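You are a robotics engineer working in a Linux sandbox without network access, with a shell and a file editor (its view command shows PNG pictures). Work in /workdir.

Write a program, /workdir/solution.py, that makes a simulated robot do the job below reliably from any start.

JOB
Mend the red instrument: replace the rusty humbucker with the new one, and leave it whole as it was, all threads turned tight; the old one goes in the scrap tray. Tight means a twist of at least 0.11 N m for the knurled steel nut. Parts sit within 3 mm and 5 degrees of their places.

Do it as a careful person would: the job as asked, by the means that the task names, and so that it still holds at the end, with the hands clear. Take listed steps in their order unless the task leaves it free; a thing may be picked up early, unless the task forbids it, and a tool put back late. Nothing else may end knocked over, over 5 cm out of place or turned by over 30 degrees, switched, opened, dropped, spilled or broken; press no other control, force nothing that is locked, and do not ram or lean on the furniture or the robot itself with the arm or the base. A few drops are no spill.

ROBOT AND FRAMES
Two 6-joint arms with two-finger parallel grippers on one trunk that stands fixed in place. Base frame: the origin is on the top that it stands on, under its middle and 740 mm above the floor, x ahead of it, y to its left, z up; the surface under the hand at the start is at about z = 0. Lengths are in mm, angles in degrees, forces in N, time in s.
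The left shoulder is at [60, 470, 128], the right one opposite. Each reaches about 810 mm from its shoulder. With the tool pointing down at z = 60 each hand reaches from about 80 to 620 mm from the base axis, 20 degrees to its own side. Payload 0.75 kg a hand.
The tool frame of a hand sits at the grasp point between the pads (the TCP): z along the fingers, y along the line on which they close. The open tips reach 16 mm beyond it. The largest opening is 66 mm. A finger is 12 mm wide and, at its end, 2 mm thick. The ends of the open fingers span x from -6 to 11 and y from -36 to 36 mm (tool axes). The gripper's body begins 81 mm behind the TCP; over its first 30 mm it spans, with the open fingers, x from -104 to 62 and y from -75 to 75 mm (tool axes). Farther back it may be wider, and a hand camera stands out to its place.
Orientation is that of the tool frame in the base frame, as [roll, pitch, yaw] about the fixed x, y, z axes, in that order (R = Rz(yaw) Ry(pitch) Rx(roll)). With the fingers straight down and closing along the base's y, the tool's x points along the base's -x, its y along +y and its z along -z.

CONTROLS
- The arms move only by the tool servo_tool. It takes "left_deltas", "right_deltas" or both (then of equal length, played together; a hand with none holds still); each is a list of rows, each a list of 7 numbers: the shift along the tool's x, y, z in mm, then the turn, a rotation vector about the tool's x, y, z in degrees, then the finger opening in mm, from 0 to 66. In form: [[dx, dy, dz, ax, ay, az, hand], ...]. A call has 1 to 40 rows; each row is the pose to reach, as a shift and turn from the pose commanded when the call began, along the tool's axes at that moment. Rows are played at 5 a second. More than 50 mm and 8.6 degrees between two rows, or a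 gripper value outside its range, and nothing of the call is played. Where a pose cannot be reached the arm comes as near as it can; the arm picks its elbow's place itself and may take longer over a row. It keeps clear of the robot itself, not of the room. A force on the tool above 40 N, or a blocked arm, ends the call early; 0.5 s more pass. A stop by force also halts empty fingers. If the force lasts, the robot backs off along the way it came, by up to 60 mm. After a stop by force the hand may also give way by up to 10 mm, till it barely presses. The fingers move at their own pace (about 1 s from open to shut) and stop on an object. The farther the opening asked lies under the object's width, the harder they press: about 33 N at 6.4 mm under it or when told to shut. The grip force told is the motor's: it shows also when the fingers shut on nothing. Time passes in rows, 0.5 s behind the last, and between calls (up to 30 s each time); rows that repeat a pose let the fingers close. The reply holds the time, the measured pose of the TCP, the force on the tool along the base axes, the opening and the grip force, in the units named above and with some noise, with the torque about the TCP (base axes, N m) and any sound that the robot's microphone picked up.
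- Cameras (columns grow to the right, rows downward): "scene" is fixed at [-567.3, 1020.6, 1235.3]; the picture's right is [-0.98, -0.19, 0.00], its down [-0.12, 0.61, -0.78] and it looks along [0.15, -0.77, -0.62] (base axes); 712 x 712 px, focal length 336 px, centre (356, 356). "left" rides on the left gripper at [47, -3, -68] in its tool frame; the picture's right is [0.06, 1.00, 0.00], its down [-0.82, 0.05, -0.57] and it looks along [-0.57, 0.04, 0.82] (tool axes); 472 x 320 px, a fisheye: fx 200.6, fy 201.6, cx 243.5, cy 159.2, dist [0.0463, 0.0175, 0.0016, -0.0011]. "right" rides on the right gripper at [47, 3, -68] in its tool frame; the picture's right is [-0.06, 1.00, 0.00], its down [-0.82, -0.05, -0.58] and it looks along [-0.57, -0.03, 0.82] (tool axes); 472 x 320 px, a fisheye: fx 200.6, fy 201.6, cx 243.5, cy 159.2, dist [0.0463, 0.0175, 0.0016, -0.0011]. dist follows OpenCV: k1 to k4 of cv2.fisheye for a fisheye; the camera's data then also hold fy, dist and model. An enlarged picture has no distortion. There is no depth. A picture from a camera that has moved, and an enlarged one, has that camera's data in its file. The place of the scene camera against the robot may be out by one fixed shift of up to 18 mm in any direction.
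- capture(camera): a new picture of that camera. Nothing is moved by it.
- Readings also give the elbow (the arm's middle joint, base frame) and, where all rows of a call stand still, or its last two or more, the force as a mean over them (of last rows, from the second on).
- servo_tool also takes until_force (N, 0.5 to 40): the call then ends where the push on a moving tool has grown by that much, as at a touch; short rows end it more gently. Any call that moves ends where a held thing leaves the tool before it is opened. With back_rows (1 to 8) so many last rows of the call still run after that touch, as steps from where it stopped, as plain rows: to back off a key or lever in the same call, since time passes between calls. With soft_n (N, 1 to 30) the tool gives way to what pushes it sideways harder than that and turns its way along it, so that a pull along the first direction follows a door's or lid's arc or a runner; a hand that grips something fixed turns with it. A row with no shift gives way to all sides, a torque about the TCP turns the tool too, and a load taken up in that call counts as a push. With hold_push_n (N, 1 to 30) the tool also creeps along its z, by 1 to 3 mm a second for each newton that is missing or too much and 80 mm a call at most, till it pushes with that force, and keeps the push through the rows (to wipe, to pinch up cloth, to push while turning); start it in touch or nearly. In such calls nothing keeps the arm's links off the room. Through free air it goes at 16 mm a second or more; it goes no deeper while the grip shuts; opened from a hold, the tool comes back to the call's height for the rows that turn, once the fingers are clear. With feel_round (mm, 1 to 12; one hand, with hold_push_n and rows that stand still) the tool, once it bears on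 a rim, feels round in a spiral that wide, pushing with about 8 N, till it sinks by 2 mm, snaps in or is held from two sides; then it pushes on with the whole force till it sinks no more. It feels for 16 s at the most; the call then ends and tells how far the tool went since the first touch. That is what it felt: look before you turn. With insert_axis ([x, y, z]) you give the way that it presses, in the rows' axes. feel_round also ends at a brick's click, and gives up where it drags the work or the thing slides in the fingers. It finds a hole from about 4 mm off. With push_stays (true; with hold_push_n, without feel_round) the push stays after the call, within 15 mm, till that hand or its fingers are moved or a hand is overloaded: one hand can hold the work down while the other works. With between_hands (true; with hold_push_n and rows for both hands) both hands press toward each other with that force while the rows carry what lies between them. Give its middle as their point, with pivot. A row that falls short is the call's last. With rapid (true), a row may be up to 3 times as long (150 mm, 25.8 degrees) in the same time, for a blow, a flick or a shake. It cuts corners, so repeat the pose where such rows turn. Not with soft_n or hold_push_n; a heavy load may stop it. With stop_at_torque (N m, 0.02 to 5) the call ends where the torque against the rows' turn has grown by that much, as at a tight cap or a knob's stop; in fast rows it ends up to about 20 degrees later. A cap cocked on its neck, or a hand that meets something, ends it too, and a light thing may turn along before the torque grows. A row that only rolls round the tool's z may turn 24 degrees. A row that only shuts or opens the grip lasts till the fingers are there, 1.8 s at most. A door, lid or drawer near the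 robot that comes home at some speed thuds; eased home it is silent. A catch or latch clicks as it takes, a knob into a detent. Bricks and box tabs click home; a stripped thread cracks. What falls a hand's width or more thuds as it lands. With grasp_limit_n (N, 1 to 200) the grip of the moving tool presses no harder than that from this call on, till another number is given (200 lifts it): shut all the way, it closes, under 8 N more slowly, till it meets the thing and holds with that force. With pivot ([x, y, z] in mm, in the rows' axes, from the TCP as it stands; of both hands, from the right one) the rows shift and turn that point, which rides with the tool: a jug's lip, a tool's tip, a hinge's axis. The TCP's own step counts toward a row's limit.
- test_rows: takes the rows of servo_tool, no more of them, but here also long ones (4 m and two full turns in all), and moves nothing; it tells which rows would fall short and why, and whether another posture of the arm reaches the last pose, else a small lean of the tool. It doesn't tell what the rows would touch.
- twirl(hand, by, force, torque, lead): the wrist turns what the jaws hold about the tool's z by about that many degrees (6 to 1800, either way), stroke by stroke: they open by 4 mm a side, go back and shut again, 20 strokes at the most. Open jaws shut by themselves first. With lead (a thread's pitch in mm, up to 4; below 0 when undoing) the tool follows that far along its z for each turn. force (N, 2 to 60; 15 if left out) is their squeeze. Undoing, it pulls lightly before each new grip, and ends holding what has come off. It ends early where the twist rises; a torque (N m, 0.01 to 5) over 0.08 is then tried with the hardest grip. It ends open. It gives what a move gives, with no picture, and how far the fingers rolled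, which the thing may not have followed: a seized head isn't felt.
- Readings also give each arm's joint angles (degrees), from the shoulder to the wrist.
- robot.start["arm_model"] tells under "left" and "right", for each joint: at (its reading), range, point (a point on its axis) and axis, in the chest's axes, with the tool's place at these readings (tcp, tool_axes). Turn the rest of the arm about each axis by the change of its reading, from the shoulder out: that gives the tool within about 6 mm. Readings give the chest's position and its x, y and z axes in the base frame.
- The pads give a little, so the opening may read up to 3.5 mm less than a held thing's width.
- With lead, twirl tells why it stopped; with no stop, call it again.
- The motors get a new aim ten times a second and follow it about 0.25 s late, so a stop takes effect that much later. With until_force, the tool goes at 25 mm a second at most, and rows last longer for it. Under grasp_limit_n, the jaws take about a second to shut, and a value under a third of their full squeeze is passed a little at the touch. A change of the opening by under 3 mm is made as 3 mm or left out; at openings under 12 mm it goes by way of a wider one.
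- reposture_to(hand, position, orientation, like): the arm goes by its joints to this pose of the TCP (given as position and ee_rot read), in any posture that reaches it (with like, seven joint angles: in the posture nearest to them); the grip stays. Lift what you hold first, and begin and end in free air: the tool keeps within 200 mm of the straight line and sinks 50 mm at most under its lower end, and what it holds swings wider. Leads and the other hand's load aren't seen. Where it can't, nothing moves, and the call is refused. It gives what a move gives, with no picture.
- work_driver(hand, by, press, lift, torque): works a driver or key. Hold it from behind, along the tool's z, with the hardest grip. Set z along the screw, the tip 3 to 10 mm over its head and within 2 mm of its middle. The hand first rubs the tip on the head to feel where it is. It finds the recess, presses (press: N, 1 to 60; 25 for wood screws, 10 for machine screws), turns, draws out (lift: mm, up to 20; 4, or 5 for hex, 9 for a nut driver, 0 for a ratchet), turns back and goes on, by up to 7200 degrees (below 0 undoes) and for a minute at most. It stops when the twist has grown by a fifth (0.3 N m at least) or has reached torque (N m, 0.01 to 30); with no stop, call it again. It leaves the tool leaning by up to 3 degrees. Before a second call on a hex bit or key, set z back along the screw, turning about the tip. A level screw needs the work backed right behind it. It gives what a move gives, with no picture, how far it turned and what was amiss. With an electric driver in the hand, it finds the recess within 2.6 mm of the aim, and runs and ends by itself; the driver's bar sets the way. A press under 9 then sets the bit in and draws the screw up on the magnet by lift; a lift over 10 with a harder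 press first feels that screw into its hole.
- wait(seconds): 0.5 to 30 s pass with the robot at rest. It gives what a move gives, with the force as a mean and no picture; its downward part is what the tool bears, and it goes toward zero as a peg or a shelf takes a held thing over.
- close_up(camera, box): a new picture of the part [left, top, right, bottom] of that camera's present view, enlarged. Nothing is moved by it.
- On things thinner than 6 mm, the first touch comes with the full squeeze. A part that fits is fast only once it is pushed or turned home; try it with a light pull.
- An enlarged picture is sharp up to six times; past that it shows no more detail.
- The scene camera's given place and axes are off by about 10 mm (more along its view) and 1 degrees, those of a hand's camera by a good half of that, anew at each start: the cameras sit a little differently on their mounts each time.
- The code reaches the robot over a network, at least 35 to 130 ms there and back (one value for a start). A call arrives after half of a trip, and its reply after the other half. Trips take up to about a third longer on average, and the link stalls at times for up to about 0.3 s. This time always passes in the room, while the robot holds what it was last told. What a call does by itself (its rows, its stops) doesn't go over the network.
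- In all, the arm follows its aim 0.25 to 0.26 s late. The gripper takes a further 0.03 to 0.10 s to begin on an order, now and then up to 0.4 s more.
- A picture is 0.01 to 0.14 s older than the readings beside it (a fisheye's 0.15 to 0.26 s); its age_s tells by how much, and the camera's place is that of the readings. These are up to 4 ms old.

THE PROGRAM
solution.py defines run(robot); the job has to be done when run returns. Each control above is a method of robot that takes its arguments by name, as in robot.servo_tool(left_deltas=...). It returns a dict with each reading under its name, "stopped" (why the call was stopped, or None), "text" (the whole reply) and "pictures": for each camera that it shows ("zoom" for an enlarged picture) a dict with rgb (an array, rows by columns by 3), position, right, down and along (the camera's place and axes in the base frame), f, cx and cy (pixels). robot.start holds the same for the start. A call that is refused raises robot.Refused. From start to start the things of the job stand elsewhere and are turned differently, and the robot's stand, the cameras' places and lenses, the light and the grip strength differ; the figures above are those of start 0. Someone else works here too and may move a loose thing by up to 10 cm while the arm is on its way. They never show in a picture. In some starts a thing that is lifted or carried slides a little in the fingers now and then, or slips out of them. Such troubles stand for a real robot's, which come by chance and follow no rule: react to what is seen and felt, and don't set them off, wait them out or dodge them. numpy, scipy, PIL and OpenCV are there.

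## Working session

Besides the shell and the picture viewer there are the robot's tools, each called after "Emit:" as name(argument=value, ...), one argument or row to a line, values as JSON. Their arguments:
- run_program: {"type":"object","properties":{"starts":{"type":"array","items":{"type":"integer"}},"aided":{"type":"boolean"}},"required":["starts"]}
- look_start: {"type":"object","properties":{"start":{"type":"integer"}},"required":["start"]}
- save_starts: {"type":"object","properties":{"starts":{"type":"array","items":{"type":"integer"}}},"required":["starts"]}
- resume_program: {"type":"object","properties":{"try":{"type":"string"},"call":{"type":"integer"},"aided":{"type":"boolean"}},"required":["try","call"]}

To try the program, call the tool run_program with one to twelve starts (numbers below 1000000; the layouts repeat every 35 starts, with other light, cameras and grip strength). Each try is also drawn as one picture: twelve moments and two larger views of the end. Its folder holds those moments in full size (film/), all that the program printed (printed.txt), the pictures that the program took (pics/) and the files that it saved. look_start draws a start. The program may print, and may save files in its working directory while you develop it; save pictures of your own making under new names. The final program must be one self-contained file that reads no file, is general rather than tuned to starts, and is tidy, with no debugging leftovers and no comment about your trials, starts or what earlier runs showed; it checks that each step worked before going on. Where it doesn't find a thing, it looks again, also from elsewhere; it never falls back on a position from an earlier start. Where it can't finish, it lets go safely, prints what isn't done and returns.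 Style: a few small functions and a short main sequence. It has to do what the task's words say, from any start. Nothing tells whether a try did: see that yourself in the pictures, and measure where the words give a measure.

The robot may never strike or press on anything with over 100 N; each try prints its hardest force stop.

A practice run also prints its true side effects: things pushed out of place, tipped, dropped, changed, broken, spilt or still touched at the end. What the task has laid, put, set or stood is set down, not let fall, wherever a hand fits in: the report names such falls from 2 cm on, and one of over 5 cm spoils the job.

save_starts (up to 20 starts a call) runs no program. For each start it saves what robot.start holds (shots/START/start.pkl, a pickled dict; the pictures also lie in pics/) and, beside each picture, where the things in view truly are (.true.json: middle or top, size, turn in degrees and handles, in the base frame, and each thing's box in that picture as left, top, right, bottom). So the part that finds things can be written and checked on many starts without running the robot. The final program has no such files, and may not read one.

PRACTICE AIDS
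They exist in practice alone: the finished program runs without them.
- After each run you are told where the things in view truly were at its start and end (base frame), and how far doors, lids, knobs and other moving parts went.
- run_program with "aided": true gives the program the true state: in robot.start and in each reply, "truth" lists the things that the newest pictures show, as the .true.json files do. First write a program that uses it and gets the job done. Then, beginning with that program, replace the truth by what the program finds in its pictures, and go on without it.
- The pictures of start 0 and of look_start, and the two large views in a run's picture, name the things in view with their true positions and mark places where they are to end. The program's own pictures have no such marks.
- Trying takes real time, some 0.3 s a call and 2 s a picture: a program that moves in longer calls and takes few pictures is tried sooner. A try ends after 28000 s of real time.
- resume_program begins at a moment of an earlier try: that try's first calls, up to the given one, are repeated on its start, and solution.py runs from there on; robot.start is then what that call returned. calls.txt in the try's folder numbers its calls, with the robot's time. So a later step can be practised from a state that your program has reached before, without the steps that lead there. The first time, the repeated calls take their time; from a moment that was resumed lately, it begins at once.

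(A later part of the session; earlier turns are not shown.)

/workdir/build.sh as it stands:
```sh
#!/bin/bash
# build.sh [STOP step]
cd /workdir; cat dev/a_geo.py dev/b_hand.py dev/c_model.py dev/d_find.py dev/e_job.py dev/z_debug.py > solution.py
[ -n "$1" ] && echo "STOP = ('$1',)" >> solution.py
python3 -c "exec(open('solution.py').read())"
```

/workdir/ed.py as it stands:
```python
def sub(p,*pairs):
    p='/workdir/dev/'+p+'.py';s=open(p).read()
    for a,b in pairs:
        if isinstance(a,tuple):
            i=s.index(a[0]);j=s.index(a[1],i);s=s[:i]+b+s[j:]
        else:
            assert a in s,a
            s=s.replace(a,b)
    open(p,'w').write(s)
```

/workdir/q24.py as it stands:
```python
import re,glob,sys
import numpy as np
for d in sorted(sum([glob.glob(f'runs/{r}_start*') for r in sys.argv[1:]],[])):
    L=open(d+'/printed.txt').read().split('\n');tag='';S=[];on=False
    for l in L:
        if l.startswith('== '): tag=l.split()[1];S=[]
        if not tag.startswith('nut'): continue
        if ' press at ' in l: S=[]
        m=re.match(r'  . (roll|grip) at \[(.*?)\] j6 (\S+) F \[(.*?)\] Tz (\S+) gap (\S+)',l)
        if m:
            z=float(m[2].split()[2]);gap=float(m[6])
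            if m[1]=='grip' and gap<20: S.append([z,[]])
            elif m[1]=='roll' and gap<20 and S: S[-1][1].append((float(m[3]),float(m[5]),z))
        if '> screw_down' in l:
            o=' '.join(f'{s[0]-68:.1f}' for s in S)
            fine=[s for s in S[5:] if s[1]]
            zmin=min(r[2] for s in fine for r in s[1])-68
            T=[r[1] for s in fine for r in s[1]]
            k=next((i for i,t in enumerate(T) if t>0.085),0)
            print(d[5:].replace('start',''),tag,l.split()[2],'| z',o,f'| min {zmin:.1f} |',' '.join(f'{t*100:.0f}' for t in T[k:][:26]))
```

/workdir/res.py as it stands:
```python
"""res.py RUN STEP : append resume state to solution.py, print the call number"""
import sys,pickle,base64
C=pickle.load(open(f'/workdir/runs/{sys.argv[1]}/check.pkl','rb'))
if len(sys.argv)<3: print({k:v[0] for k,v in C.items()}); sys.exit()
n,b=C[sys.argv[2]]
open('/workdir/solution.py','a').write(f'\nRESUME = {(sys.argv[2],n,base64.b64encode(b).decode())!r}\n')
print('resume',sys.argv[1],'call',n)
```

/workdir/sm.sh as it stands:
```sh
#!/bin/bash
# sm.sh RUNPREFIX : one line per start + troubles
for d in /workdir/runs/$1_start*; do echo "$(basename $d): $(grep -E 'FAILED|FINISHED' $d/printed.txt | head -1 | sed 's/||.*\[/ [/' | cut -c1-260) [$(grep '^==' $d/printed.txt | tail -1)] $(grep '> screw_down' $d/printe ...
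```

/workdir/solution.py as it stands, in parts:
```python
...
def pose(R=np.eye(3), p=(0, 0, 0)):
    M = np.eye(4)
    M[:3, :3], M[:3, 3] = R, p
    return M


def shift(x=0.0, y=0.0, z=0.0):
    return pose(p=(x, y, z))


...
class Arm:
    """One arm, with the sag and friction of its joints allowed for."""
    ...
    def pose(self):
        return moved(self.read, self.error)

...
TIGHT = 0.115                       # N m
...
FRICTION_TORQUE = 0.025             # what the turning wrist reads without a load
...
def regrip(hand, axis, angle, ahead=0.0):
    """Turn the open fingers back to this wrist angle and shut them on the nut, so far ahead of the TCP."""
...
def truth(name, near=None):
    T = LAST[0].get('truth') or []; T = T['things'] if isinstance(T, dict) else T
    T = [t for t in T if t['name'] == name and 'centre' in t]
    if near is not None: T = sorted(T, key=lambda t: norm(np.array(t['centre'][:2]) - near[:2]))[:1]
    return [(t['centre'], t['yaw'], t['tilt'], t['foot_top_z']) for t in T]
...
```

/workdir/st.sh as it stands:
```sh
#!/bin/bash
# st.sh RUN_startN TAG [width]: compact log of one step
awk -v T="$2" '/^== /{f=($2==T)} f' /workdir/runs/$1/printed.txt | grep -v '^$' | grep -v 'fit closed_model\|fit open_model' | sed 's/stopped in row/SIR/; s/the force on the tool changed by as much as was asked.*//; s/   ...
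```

```bash
cd /workdir; ./sm.sh 055; cp -r dev dev_055; python3 - <<'F'
import re
s=open('/workdir/q24.py').read()
s=s.replace("""' '.join(f'{t*100:.0f}' for t in T[k:][:26]))""","""' / '.join(' '.join(f'{r[1]*100:.0f}' for r in s[1][-8:]) for s in fine[-2:]))""")
open('/workdir/q24.py','w').write(s)
F
python3 q24.py 055 | cut -c1-150
```

```text
055_start111: FINISHED [== clear call 1219] 0.205 0.190 0.185  2 snaps 
 new found [ 268.4 -290.3 -2.2 5.4 1. ] mid [ 269. -290. 11.] true []
055_start122: FINISHED [== clear call 1132] 0.195 0.190 0.195  2 snaps 
055_start123: FINISHED [== clear call 1418] 0.205 0.185 0.185  2 snaps 
055_start124: FINISHED [== clear call 1136] 0.205 0.210 0.185  2 snaps 
055_start125: FINISHED [== clear call 1160] 0.210 0.195 0.185  2 snaps 
055_start126: FINISHED [== clear call 1168] 0.190 0.210 0.200  2 snaps 
055_start127: FINISHED [== clear call 1185] 0.185 0.185 0.185  2 snaps 
 knob1  knob is not where it was
 knob1 found [266.5 198.6 1.9 -1.1 0.8] mid [266. 198. 11.] true []
 knob1  knob has turned in the fingers
055_start128: FINISHED [== clear call 1240] 0.210 0.200 0.185  2 snaps 
055_start129: FINISHED [== clear call 1191] 0.180 0.170 0.185  2 snaps 
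055_start130: FINISHED [== clear call 1161] 0.185 0.185 0.200  2 snaps 
055_start131: FINISHED [== clear call 1329] 0.185 0.190 0.205  2 snaps 
055_start132: FINISHED [== clear call 1386] 0.185 0.185 0.165  2 snaps 
 nut1  left hand met something on its way
 nut1 found [274.3 20.4 51.7 -0.2 2.8] mid [274. 21. 56.] true []
055_111 nut0 0.205 | z 5.1 4.8 4.6 3.8 3.9 3.6 3.9 4.4 | min 3.1 | -1 6 8 15 19 18 23 23 / 24 28
055_111 nut1 0.190 | z 3.0 3.5 3.5 3.5 2.8 3.9 4.1 5.5 | min 3.4 | 10 12 9 17 12 18 20 24 / 6 11 21 22
055_111 nut2 0.185 | z 5.1 3.3 4.5 4.3 3.1 4.0 5.6 4.7 | min 2.8 | 8 14 16 12 16 20 20 23 / 9 8 2 10 20 22
055_122 nut0 0.195 | z 3.7 3.2 4.3 3.9 5.4 4.3 3.4 5.3 | min 3.3 | 9 11 12 15 21 18 19 25 / 4 8 16 23 23
055_122 nut1 0.190 | z 4.5 4.2 4.5 5.0 4.5 4.3 3.8 5.0 | min 3.6 | 12 10 12 12 11 16 20 23 / 4 9 18 29
055_122 nut2 0.195 | z 5.6 3.9 3.6 4.9 5.3 4.5 5.3 2.9 | min 2.9 | 4 2 6 7 14 15 23 21 / 23 28
055_123 nut0 0.205 | z 3.8 4.1 4.1 3.8 5.5 3.5 4.0 4.6 | min 3.3 | 12 10 15 17 11 19 19 27 / 25 22
055_123 nut1 0.185 | z 4.0 3.7 5.4 3.8 5.4 4.4 4.3 5.2 | min 4.0 | 5 12 14 15 13 17 22 23 / 8 8 4 1 12 17 23 19
055_123 nut2 0.185 | z 3.7 4.6 3.7 4.4 5.1 3.1 4.5 4.7 | min 2.3 | 2 5 17 14 13 21 20 22 / 0 5 7 11 25 26
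055_124 nut0 0.205 | z 4.4 3.8 4.1 4.0 4.0 3.3 4.4 5.4 | min 3.0 | 12 13 19 18 19 20 21 25 / 29 28
055_124 nut1 0.210 | z 4.6 3.8 3.1 6.0 5.0 2.7 4.8 4.5 | min 2.4 | 1 -1 3 3 7 17 24 24 / 24 23
055_124 nut2 0.185 | z 5.7 4.0 3.8 3.9 4.0 3.5 5.0 5.9 | min 2.8 | 11 6 15 17 18 19 21 21 / 5 6 0 5 30 26
055_125 nut0 0.210 | z 3.9 3.7 5.1 5.8 3.7 5.3 3.9 4.7 | min 3.6 | 14 20 18 19 17 16 24 23 / 22 26
055_125 nut1 0.195 | z 4.0 4.1 4.0 4.9 4.6 4.5 4.6 4.8 | min 3.9 | 6 -2 3 7 16 20 19 27 / 25 19
055_125 nut2 0.185 | z 4.0 4.0 3.5 5.1 5.0 3.5 4.8 4.6 | min 2.7 | 7 10 11 14 20 19 22 20 / 4 16 20 24
055_126 nut0 0.190 | z 4.1 3.7 3.2 4.0 3.5 3.9 4.5 3.8 | min 2.9 | 4 3 3 7 7 19 22 25 / 14 10 6 9 16 21 20 23
055_126 nut1 0.210 | z 4.5 4.4 4.4 3.8 3.9 4.6 4.4 4.3 | min 4.0 | 4 10 7 11 17 18 21 26 / 14 14 10 8 4 15 21 26
055_126 nut2 0.200 | z 4.1 4.2 3.7 4.1 3.4 4.0 5.4 5.0 | min 3.4 | 11 12 7 6 19 11 22 23 / 11 25 21
055_127 nut0 0.185 | z 3.3 5.7 4.9 4.1 4.6 4.3 4.1 4.7 | min 3.7 | -2 5 9 8 13 13 21 21 / 21 30
055_127 nut1 0.185 | z 5.1 4.7 4.1 3.9 4.6 4.0 4.2 4.1 | min 3.6 | 5 1 5 11 9 13 20 22 / 17 22 25
055_127 nut2 0.185 | z 5.3 4.9 3.8 3.4 4.7 3.7 4.2 5.4 | min 3.5 | 2 2 8 12 10 16 20 22 / 25 21
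055_128 nut0 0.210 | z 2.8 4.9 4.7 5.1 4.2 4.8 4.8 5.1 3.1 4.4 | min 3.2 | 22 25 / 15 12 7 5 11 13 23 27
055_128 nut1 0.200 | z 5.4 5.4 4.8 4.3 4.8 4.9 3.9 4.1 | min 3.4 | 14 9 20 15 20 18 20 25 / 8 3 9 9 17 18 22 26
055_128 nut2 0.185 | z 3.7 3.9 3.4 3.3 2.8 5.4 4.2 3.9 3.7 | min 3.8 | 17 23 21 / 20 22
055_129 nut0 0.180 | z 4.4 4.1 4.1 3.2 4.8 4.1 4.5 3.5 | min 3.5 | 17 12 17 11 11 7 2 3 / 1 8 12 18 20 16 23 19
055_129 nut1 0.170 | z 5.8 5.1 5.4 4.8 4.6 4.8 4.1 5.5 | min 3.8 | 7 12 14 16 15 18 20 23 / 15 17 21 18 12 4 -1 2
055_129 nut2 0.185 | z 5.0 4.0 5.0 3.5 5.1 4.4 4.2 3.7 | min 3.5 | 1 7 13 10 17 18 22 22 / 1 5 10 17 21 19 21 21
055_130 nut0 0.185 | z 4.0 4.3 4.1 3.3 4.8 5.5 3.6 3.9 | min 3.5 | 12 14 14 12 16 17 22 24 / 12 7 6 3 15 18 24
055_130 nut1 0.185 | z 3.1 4.6 4.3 4.6 4.7 4.6 4.9 5.3 | min 4.2 | 9 12 11 16 13 20 20 27 / 5 7 10 -2 8 18 18 24
055_130 nut2 0.200 | z 4.5 3.7 4.5 4.5 4.5 4.6 3.6 6.2 | min 2.8 | 14 17 15 18 18 20 21 24 / 9 12 23 23
055_131 nut0 0.185 | z 4.4 4.0 3.4 4.7 5.1 2.9 3.7 4.4 | min 2.9 | 11 10 9 17 15 16 21 21 / 27 22
055_131 nut1 0.190 | z 3.6 3.4 3.1 4.7 3.5 3.9 3.8 5.7 4.8 5.2 | min 3.1 | 9 5 7 10 17 21 22 / 5 12 8 6 12 14 25 25
055_131 nut2 0.205 | z 3.8 5.1 3.8 4.8 3.0 4.3 3.7 4.3 4.8 3.6 | min 3.3 | 10 9 8 4 10 13 24 25 / 12 10 2 7 14 18 22 24
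055_132 nut0 0.185 | z 4.4 4.6 4.4 3.8 3.6 4.6 2.8 5.4 | min 2.6 | -2 3 2 3 14 14 20 24 / 24 18
055_132 nut1 0.185 | z 4.1 4.6 3.9 3.3 5.0 5.0 3.5 5.0 | min 3.0 | -2 2 8 15 19 17 20 25 / 21 21
055_132 nut2 0.165 | z 4.7 4.6 4.3 3.4 4.8 5.4 4.7 3.2 | min 3.0 | 8 10 20 20 17 20 21 25 / 21 17
```

```bash
cd /workdir && ./st.sh 055_start132 nut1 150 | grep -v ' fit ' | grep -B14 -A3 'met something' | head -40; ./st.sh 055_start127 knob1 150 | grep -v ' fit \|home_in' | grep -B14 -A3 'turned in the' | head -40; grep -c home_in runs/055_start12[23]/printed.txt;  grep '^==' runs/055_start123/printed.txt | awk '{printf "%s %s, ",$2,$4}'
```

```text
 l roll at [274.8 20.5 74.2] j6 -86.3 F [-1.3, -0.5, -0.9] Tz 0.15 gap 16.0 c894 
 l roll at [275. 20.6 74.2] j6 -88.9 F [-1.0, 0.0, 0.6] Tz 0.18 gap 16.0 c895 
 l roll at [275.6 20.7 74.1] j6 -92.4 F [-1.0, -0.1, -1.0] Tz 0.11 gap 16.0 c896 
 l grip at [275.9 21.1 74.9] j6 -92.7 F [-0.3, -1.2, 0.3] Tz -0.04 gap 27.9 c897 
 l roll at [276.6 21.3 75.7] j6 164.4 F [1.9, -3.8, 0.2] Tz -0.01 gap 27.9 c898 
 l home_in [274.8 21.4 72.4] miss [-1.4 -1.3 1.6] [-0.1 -0.2 -0.1] gap 27.9 c899 
 l home_in [274.8 21.4 72.4] miss [-1.4 -1.6 -0. ] [-0.2 0. -0.2] gap 27.9 c900 
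 l home_in [274.8 21.4 72.4] miss [-0.8 -0.8 -0.2] [-0. -0.2 0.1] gap 27.9 c901 
 l home_in [274.7 21.7 72.7] miss [-1.6 -0.6 -0.2] [0. 0. 0.] gap 27.9 c902 
 l home_in [274.8 21.5 72.8] miss [-0.2 -0.7 -0.6] [-0.2 0. -0.1] gap 27.9 c903 
 l grip at [274. 21.6 73.9] j6 165.4 F [-0.7, 1.5, 0.7] Tz 0.02 gap 16.0 c904 
 l roll at [274. 21.7 73.9] j6 162.7 F [1.0, -3.1, -0.2] Tz 0.23 gap 16.0 c905 
 l roll at [274.1 21.7 73.9] j6 160.0 F [2.5, -5.7, 0.6] Tz 0.14 gap 16.0 c906 
 l roll at [274.2 21.7 74. ] j6 156.7 F [0.1, -1.3, 0.2] Tz 0.18 gap 16.0 c907 
Trying again: the left hand met something on its way
 l grip at [274. 22.5 76.8] j6 153.7 F [-1.8, 3.6, 0.0] Tz -0.04 gap 17.0 c910 
 l release [274.5 22.2 116.8] miss [0.5 0.1 0.6] [-0.4 -0.1 0.1] gap 17.0 c911 
 l rise [273.9 22.1 136. ] miss [-0.4 -0.2 3.6] [-0.5 -0.1 -0. ] gap 17.0 c912 
 > choose_grasp [266.5 198.6 1.9 88.8 0.8] [-0. 0. 0. 0. -0. 0.] 32.0
 l travel [265.8 197.7 136. ] miss [ 0.2 0.5 -0.1] [0.1 0.1 0. ] gap 31.8 c1072 
 l travel [265.8 197.7 81.8] miss [ 0.1 0.4 -0.3] [0.2 0.2 0.3] gap 31.8 c1073 
 l travel [265.8 197.2 42.9] miss [-0.2 -0.3 1. ] [-0. 0.1 0.2] gap 31.8 c1075 
 l feel [265.5 197.2 20.9] miss [-0.8 -0.2 -0.7] [-0. -0. 0.1] gap 31.8 c1077 
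 l grip at [266. 197.4 21.1] j6 140.8 F [0.0, -0.8, 0.3] Tz -0.02 gap 19.7 c1078 
 l take [266. 197.4 51.1] miss [-1.1 0.6 -0.8] [0.1 0.1 0.1] gap 19.7 c1079 
 > see_held True [ -5.91 -0.56 4.85 3.82 -23.25 6.76]
 l rise [267.2 197.4 136. ] miss [-0.3 -0.1 -0.9] [ 0.2 0. -0.2] gap 19.7 c1082 
 l travel [279. 21.5 134.7] miss [-1.6 -0.8 2.4] [-0.2 0. -0.1] gap 19.7 c1083 
 > tune left sag [-0.05 -1.33 -0.36 0.17 -0.03 0.03] friction [0.09 0.7 0.34 0.17 0.31 0.22]
 l travel [279. 21.5 124.6] miss [-1.2 0.2 2. ] [-0.1 -0.1 -0.3] gap 19.7 c1089 
 > fix True [-0.98 0.65 -2.49 -1.42 -2.04 3.25]
 > see_held True [ -5.57 -1.67 4.21 4.85 -23.97 6.64]
Trying again: the knob has turned in the fingers
 l rise [281.1 21.5 134.8] miss [ 0.9 -0.4 0.5] [ 0.1 -0.1 0.1] gap 19.7 c1093 
 l travel [250.2 184.7 200. ] miss [ 1.4 -0.3 -1.4] [ 1. 0.1 -0.2] gap 19.7 c1094 
 > tune left sag [-0. -0.68 -0.48 -0.14 -0.07 -0.01] friction [0.17 0.62 0.34 0.18 0.23 0.21]
runs/055_start122/printed.txt:164
runs/055_start123/printed.txt:208
find 0, supplies 41, pull0 74, pull1 117, undo0 155, undo1 223, undo2 295, lift 363, scrap 390, new 430, refit 714, nut0 763, nut1 914, nut2 1090, knob0 1275, knob1 1339, clear 1418, 
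```

```bash
cd /workdir && export OMP_NUM_THREADS=1 && cat > p1.py <<'F'
from ed import sub
sub('e_job',
 ('PLATE_TOP + 4.4 ','PLATE_TOP + 4.1 '),('[2]) < 2.1:','[2]) < 1.7:'),('shift(z=2.4) @ nut.grasp','shift(z=2) @ nut.grasp'),
 (('def screw_down','# -------'),'''def tighten(hand, resists):
    """One stroke onward, in small steps once the nut resists; returns the twist that it took."""
    twists, taken = [0.0], 0.0
    crept = slipped = 0                                         # how far the pads have rolled off the nut, and round it
    with suppress(Blocked):
        while hand.joints[5] > -153 and -3 < crept < 1 and slipped < 80 and taken < 1.6 * TIGHT:
            before, step = hand.pose, 4 if resists or max(twists[-4:]) > 0.06 else 12
            hand.roll(hand.joints[5] - step, rise=-step / 360)
            twists.append(hand.readings["wrist_torque"][2] - FRICTION_TORQUE)
            taken = max(taken, np.mean(twists[-2:]))
            crept += (inv(before) @ hand.pose)[0, 3] * (step == 4)
            slipped += step * (taken > TIGHT)
    return taken


def screw_down(hand, axis):
    """Turn a nut down its thread; returns the twist that it took in two strokes running."""
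    for _ in range(5):
        regrip(hand, axis, 165)
        hand.roll(-165, rise=-0.9)
    twists = [0.0]
    while len(twists) < 9 and min(twists[-2:]) < 1.3 * TIGHT:
        regrip(hand, axis, 165, ahead=1.3)
        twists.append(tighten(hand, twists[-1] > TIGHT))
    return min(twists[-2:])


'''))
F
python3 p1.py && ./build.sh knob0 && python3 res.py 055_start131 nut1 && cat >> solution.py <<'F'
_roll, _grip = Arm.roll, Arm.grip
def yawlog(self, what):
    T = self.readings['wrist_torque'][2]
    self.robot.close_up(camera=self.side, box=[170, 90, 310, 230])
    print('YAW', what, self.joints[5], T, self.gap, truth('knurled steel nut', self.pose[:3, 3]))
def roll(self, to, rise=0.0):
    import sys
    _roll(self, to, rise)
    if sys._getframe(1).f_code.co_name != 'tighten' or self.readings['wrist_torque'][2] > 0.07 or self.joints[5] > 130: yawlog(self, sys._getframe(1).f_code.co_name)
def grip(self, o):
    g = _grip(self, o); yawlog(self, 'grip'); return g
Arm.roll, Arm.grip = roll, grip
F
python3 res.py 055_start131
```

```text
resume 055_start131 call 810
{'find': 0, 'supplies': 35, 'pull0': 74, 'pull1': 117, 'undo0': 153, 'undo1': 239, 'undo2': 322, 'lift': 398, 'scrap': 420, 'new': 459, 'refit': 584, 'nut0': 630, 'nut1': 810, 'nut2': 999, 'knob0': 1194, 'knob1': 1269, 'clear': 1329}
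```

Emit:
resume_program(
  try="055_start131",
  call=810,
  aided=true,
)

```text
start 131: the program ran to its end; ended at 1463 s after 485 calls; force stops 0; side effects: none; picture: runs/056_start131/film.png
truly, at the start (base frame, mm): new humbucker middle [131.0, -136.0, 14.0], turned -167.0 degrees; scratch plate middle [349.0, 17.0, 58.0], turned -90.0 degrees; knurled steel nut middle [277.0, 65.0, 56.0], turned -90.0 degrees; knurled steel nut middle [270.0, 15.0, 56.0], turned -90.0 degrees; knurled steel nut middle [266.0, -33.0, 56.0], turned -90.0 degrees; dome knob middle [277.0, 65.0, 71.0], turned -90.0 degrees; dome knob middle [270.0, 15.0, 71.0], turned -90.0 degrees; rusty humbucker middle [366.0, -13.0, 50.0], turned -90.0 degrees; scrap tray top [400.0, -354.0, 4.0], turned -57.0 degrees; scrap tray middle [400.0, -354.0, 15.0], turned -57.0 degrees; bass tuner middle [202.0, 325.0, 28.0], turned -92.0 degrees; leaflet middle [620.0, -129.0, 133.0], turned -93.0 degrees
truly, at the end (base frame, mm): new humbucker middle [366.0, -13.0, 50.0], turned -90.0 degrees; scratch plate middle [349.0, 16.0, 58.0], turned -90.0 degrees; knurled steel nut middle [277.0, 65.0, 56.0], turned -144.0 degrees; knurled steel nut middle [266.0, -33.0, 56.0], turned 144.0 degrees; dome knob middle [248.0, 176.0, 9.0], turned -88.0 degrees; dome knob middle [202.0, 191.0, 9.0], turned -91.0 degrees; rusty humbucker middle [385.0, -367.0, 18.0], turned -149.0 degrees; scrap tray top [400.0, -354.0, 4.0], turned -57.0 degrees; scrap tray middle [400.0, -354.0, 15.0], turned -57.0 degrees; leaflet middle [620.0, -129.0, 133.0], turned -93.0 degrees; bass tuner middle [202.0, 325.0, 28.0], turned -92.0 degrees; folded teal t-shirt middle [324.0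, -648.0, 31.0], turned -89.0 degrees; folded teal t-shirt middle [327.0, -644.0, 10.0], turned -91.0 degrees
```

```bash
cd /workdir && grep '^YAW\|^==\|screw_down 0' runs/056_start131/printed.txt | sed 's/YAW //; s/[][(),]//g' | awk '/^==|^ >/{print; next} {printf "%s j%.0f T%.2f yaw%s z%s%s", substr($1,1,4),$2,$3,$8,$7, ($1=="grip"&&$4<20)?" SHUT\n":" | "}' | cut -c1-900
```

```text
== nut1 call 810
grip j37 T-0.01 yaw-171.0 z4.0 SHUT
grip j60 T0.00 yaw-162.0 z61.0 | regr j164 T-0.04 yaw-162.0 z61.0 | grip j165 T-0.03 yaw-164.0 z62.0 SHUT
scre j-164 T0.02 yaw-132.0 z61.0 | grip j-164 T-0.02 yaw-132.0 z61.0 | regr j165 T0.03 yaw-132.0 z61.0 | grip j165 T0.00 yaw-132.0 z61.0 SHUT
scre j-164 T0.02 yaw-101.0 z60.0 | grip j-164 T0.01 yaw-101.0 z60.0 | regr j165 T0.04 yaw-101.0 z60.0 | grip j164 T-0.02 yaw-100.0 z60.0 SHUT
scre j-164 T0.03 yaw-69.0 z59.0 | grip j-164 T0.03 yaw-69.0 z59.0 | regr j165 T-0.01 yaw-69.0 z59.0 | grip j165 T0.03 yaw-69.0 z59.0 SHUT
scre j-165 T-0.02 yaw-41.0 z58.0 | grip j-165 T0.02 yaw-42.0 z58.0 | regr j165 T-0.01 yaw-42.0 z58.0 | grip j165 T0.01 yaw-41.0 z58.0 SHUT
scre j-164 T0.02 yaw-10.0 z58.0 | grip j-164 T-0.01 yaw-10.0 z58.0 | regr j165 T0.02 yaw-10.0 z58.0 | grip j165 T-0.01 yaw-9.0 z58.0 SHUT
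tigh j153 T0.01 yaw-21.0 z58.0 | tigh j141 T0.04 yaw-32.0 z58.0 | grip j-161 T-0.03 yaw29.0 z57.0 | regr j165 T-0.01 yaw29.0 z57.0 | grip j165 T0.02 yaw30.0 z57.0 SHUT
tigh j154 T0.05 yaw19.0 z57.0 | tigh j142 T0.04 yaw8.0 z57.0 | tigh j131 T0.01 yaw-4.0 z57.0 | tigh j-89 T0.09 yaw137.0 z56.0 | tigh j-92 T0.08 yaw134.0 z56.0 | tigh j-95 T0.19 yaw131.0 z56.0 | tigh j-98 T0.16 yaw129.0 z56.0 | tigh j-100 T0.17 yaw127.0 z56.0 | tigh j-103 T0.16 yaw125.0 z56.0 | tigh j-105 T0.22 yaw124.0 z56.0 | tigh j-107 T0.22 yaw122.0 z56.0 | grip j-108 T-0.02 yaw122.0 z56.0 | regr j165 T-0.02 yaw122.0 z56.0 | grip j165 T0.02 yaw122.0 z56.0 SHUT
tigh j162 T0.13 yaw122.0 z56.0 | tigh j159 T0.11 yaw122.0 z56.0 | tigh j155 T0.06 yaw122.0 z56.0 | tigh j152 T0.03 yaw122.0 z56.0 | tigh j149 T0.11 yaw122.0 z56.0 | tigh j147 T0.18 yaw122.0 z56.0 | tigh j145 T0.20 yaw122.0 z56.0 | tigh j142 T0.26 yaw121.0 z56.0 |  > screw_down 0.195
grip j142 T0.00 yaw121.0 z56.0 | onto j61 T-0.03 yaw121.0 z56.0 | == nut2 call 1027
grip j56 T0.05 yaw-69.0 z4.0 SHUT
grip j63 T0.00 yaw-73.0 z61.0 | regr j165 T-0.03 yaw-73.0 z61.0 | grip j165 T0.03 yaw-73.0 z61.0 SHUT
scre j-165 T0.04 yaw-45.0 z61.0 | grip j-165 T0.02 yaw-45.0 z61.0 | regr j165 T0.04 yaw-45.0 z61.0 | grip j165 T-0.04 yaw-45.0 z61.0 SHUT
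scre j-164 T0.01 yaw-13.0 z60.0 | grip j-165 T-0.03 yaw-13.0 z60.0 | regr j165 T0.02 yaw-13.0 z60.0 | grip j165 T-0.03 yaw-11.0 z60.0 SHUT
scre j-165 T0.01 yaw22.0 z59.0 | grip j-165 T0.00 yaw22.0 z59.0 | regr j165 T0.01 yaw22.0 z59.0 | grip j165 T0.02 yaw23.0 z59.0 SHUT
scre j-165 T-0.01 yaw57.0 z59.0 | grip j-165 T0.00 yaw57.0 z59.0 | regr j165 T0.01 yaw57.0 z59.0 | grip j164 T0.00 yaw58.0 z59.0 SHUT
scre j-164 T0.00 yaw94.0 z58.0 | grip j-165 T-0.05 yaw94.0 z58.0 | regr j165 T0.00 yaw94.0 z58.0 | grip j165 T0.01 yaw94.0 z58.0 SHUT
tigh j153 T0.02 yaw83.0 z58.0 | tigh j142 T0.03 yaw73.0 z58.0 | tigh j130 T0.03 yaw62.0 z58.0 | grip j-162 T-0.01 yaw132.0 z57.0 | regr j165 T-0.02 yaw132.0 z57.0 | grip j164 T0.03 yaw133.0 z57.0 SHUT
grip j165 T0.02 yaw133.0 z57.0 | regr j165 T0.04 yaw133.0 z57.0 | grip j165 T0.03 yaw135.0 z57.0 SHUT
tigh j153 T0.04 yaw124.0 z57.0 | tigh j142 T0.05 yaw112.0 z57.0 | grip j-159 T0.01 yaw172.0 z57.0 | regr j165 T-0.02 yaw172.0 z57.0 | grip j165 T0.02 yaw172.0 z57.0 SHUT
tigh j154 T0.09 yaw161.0 z56.0 | tigh j150 T0.14 yaw158.0 z56.0 | tigh j147 T0.12 yaw156.0 z56.0 | tigh j144 T0.15 yaw153.0 z56.0 | tigh j142 T0.16 yaw151.0 z56.0 | tigh j139 T0.17 yaw149.0 z56.0 | tigh j136 T0.19 yaw147.0 z56.0 | tigh j134 T0.26 yaw146.0 z56.0 | grip j134 T-0.03 yaw146.0 z56.0 | regr j165 T-0.01 yaw146.0 z56.0 | grip j165 T0.01 yaw146.0 z56.0 SHUT
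tigh j162 T0.17 yaw145.0 z56.0 | tigh j160 T0.15 yaw145.0 z56.0 | tigh j156 T0.17 yaw145.0 z56.0 | tigh j153 T0.14 yaw145.0 z56.0 | tigh j150 T0.12 yaw145.0 z56.0 | tigh j147 T0.08 yaw145.0 z56.0 | tigh j144 T0.08 yaw145.0 z56.0 | tigh j140 T0.07 yaw145.0 z56.0 | tigh j138 T0.10 yaw145.0 z56.0 | tigh j135 T0.22 yaw145.0 z56.0 | tigh j133 T0.24 yaw144.0 z56.0 |  > screw_down 0.200
grip j133 T0.04 yaw144.0 z56.0 | onto j64 T-0.02 yaw144.0 z56.0 | == knob0 call 1295
```

```bash
cd /workdir && ./build.sh
```

```text
(no output)
```

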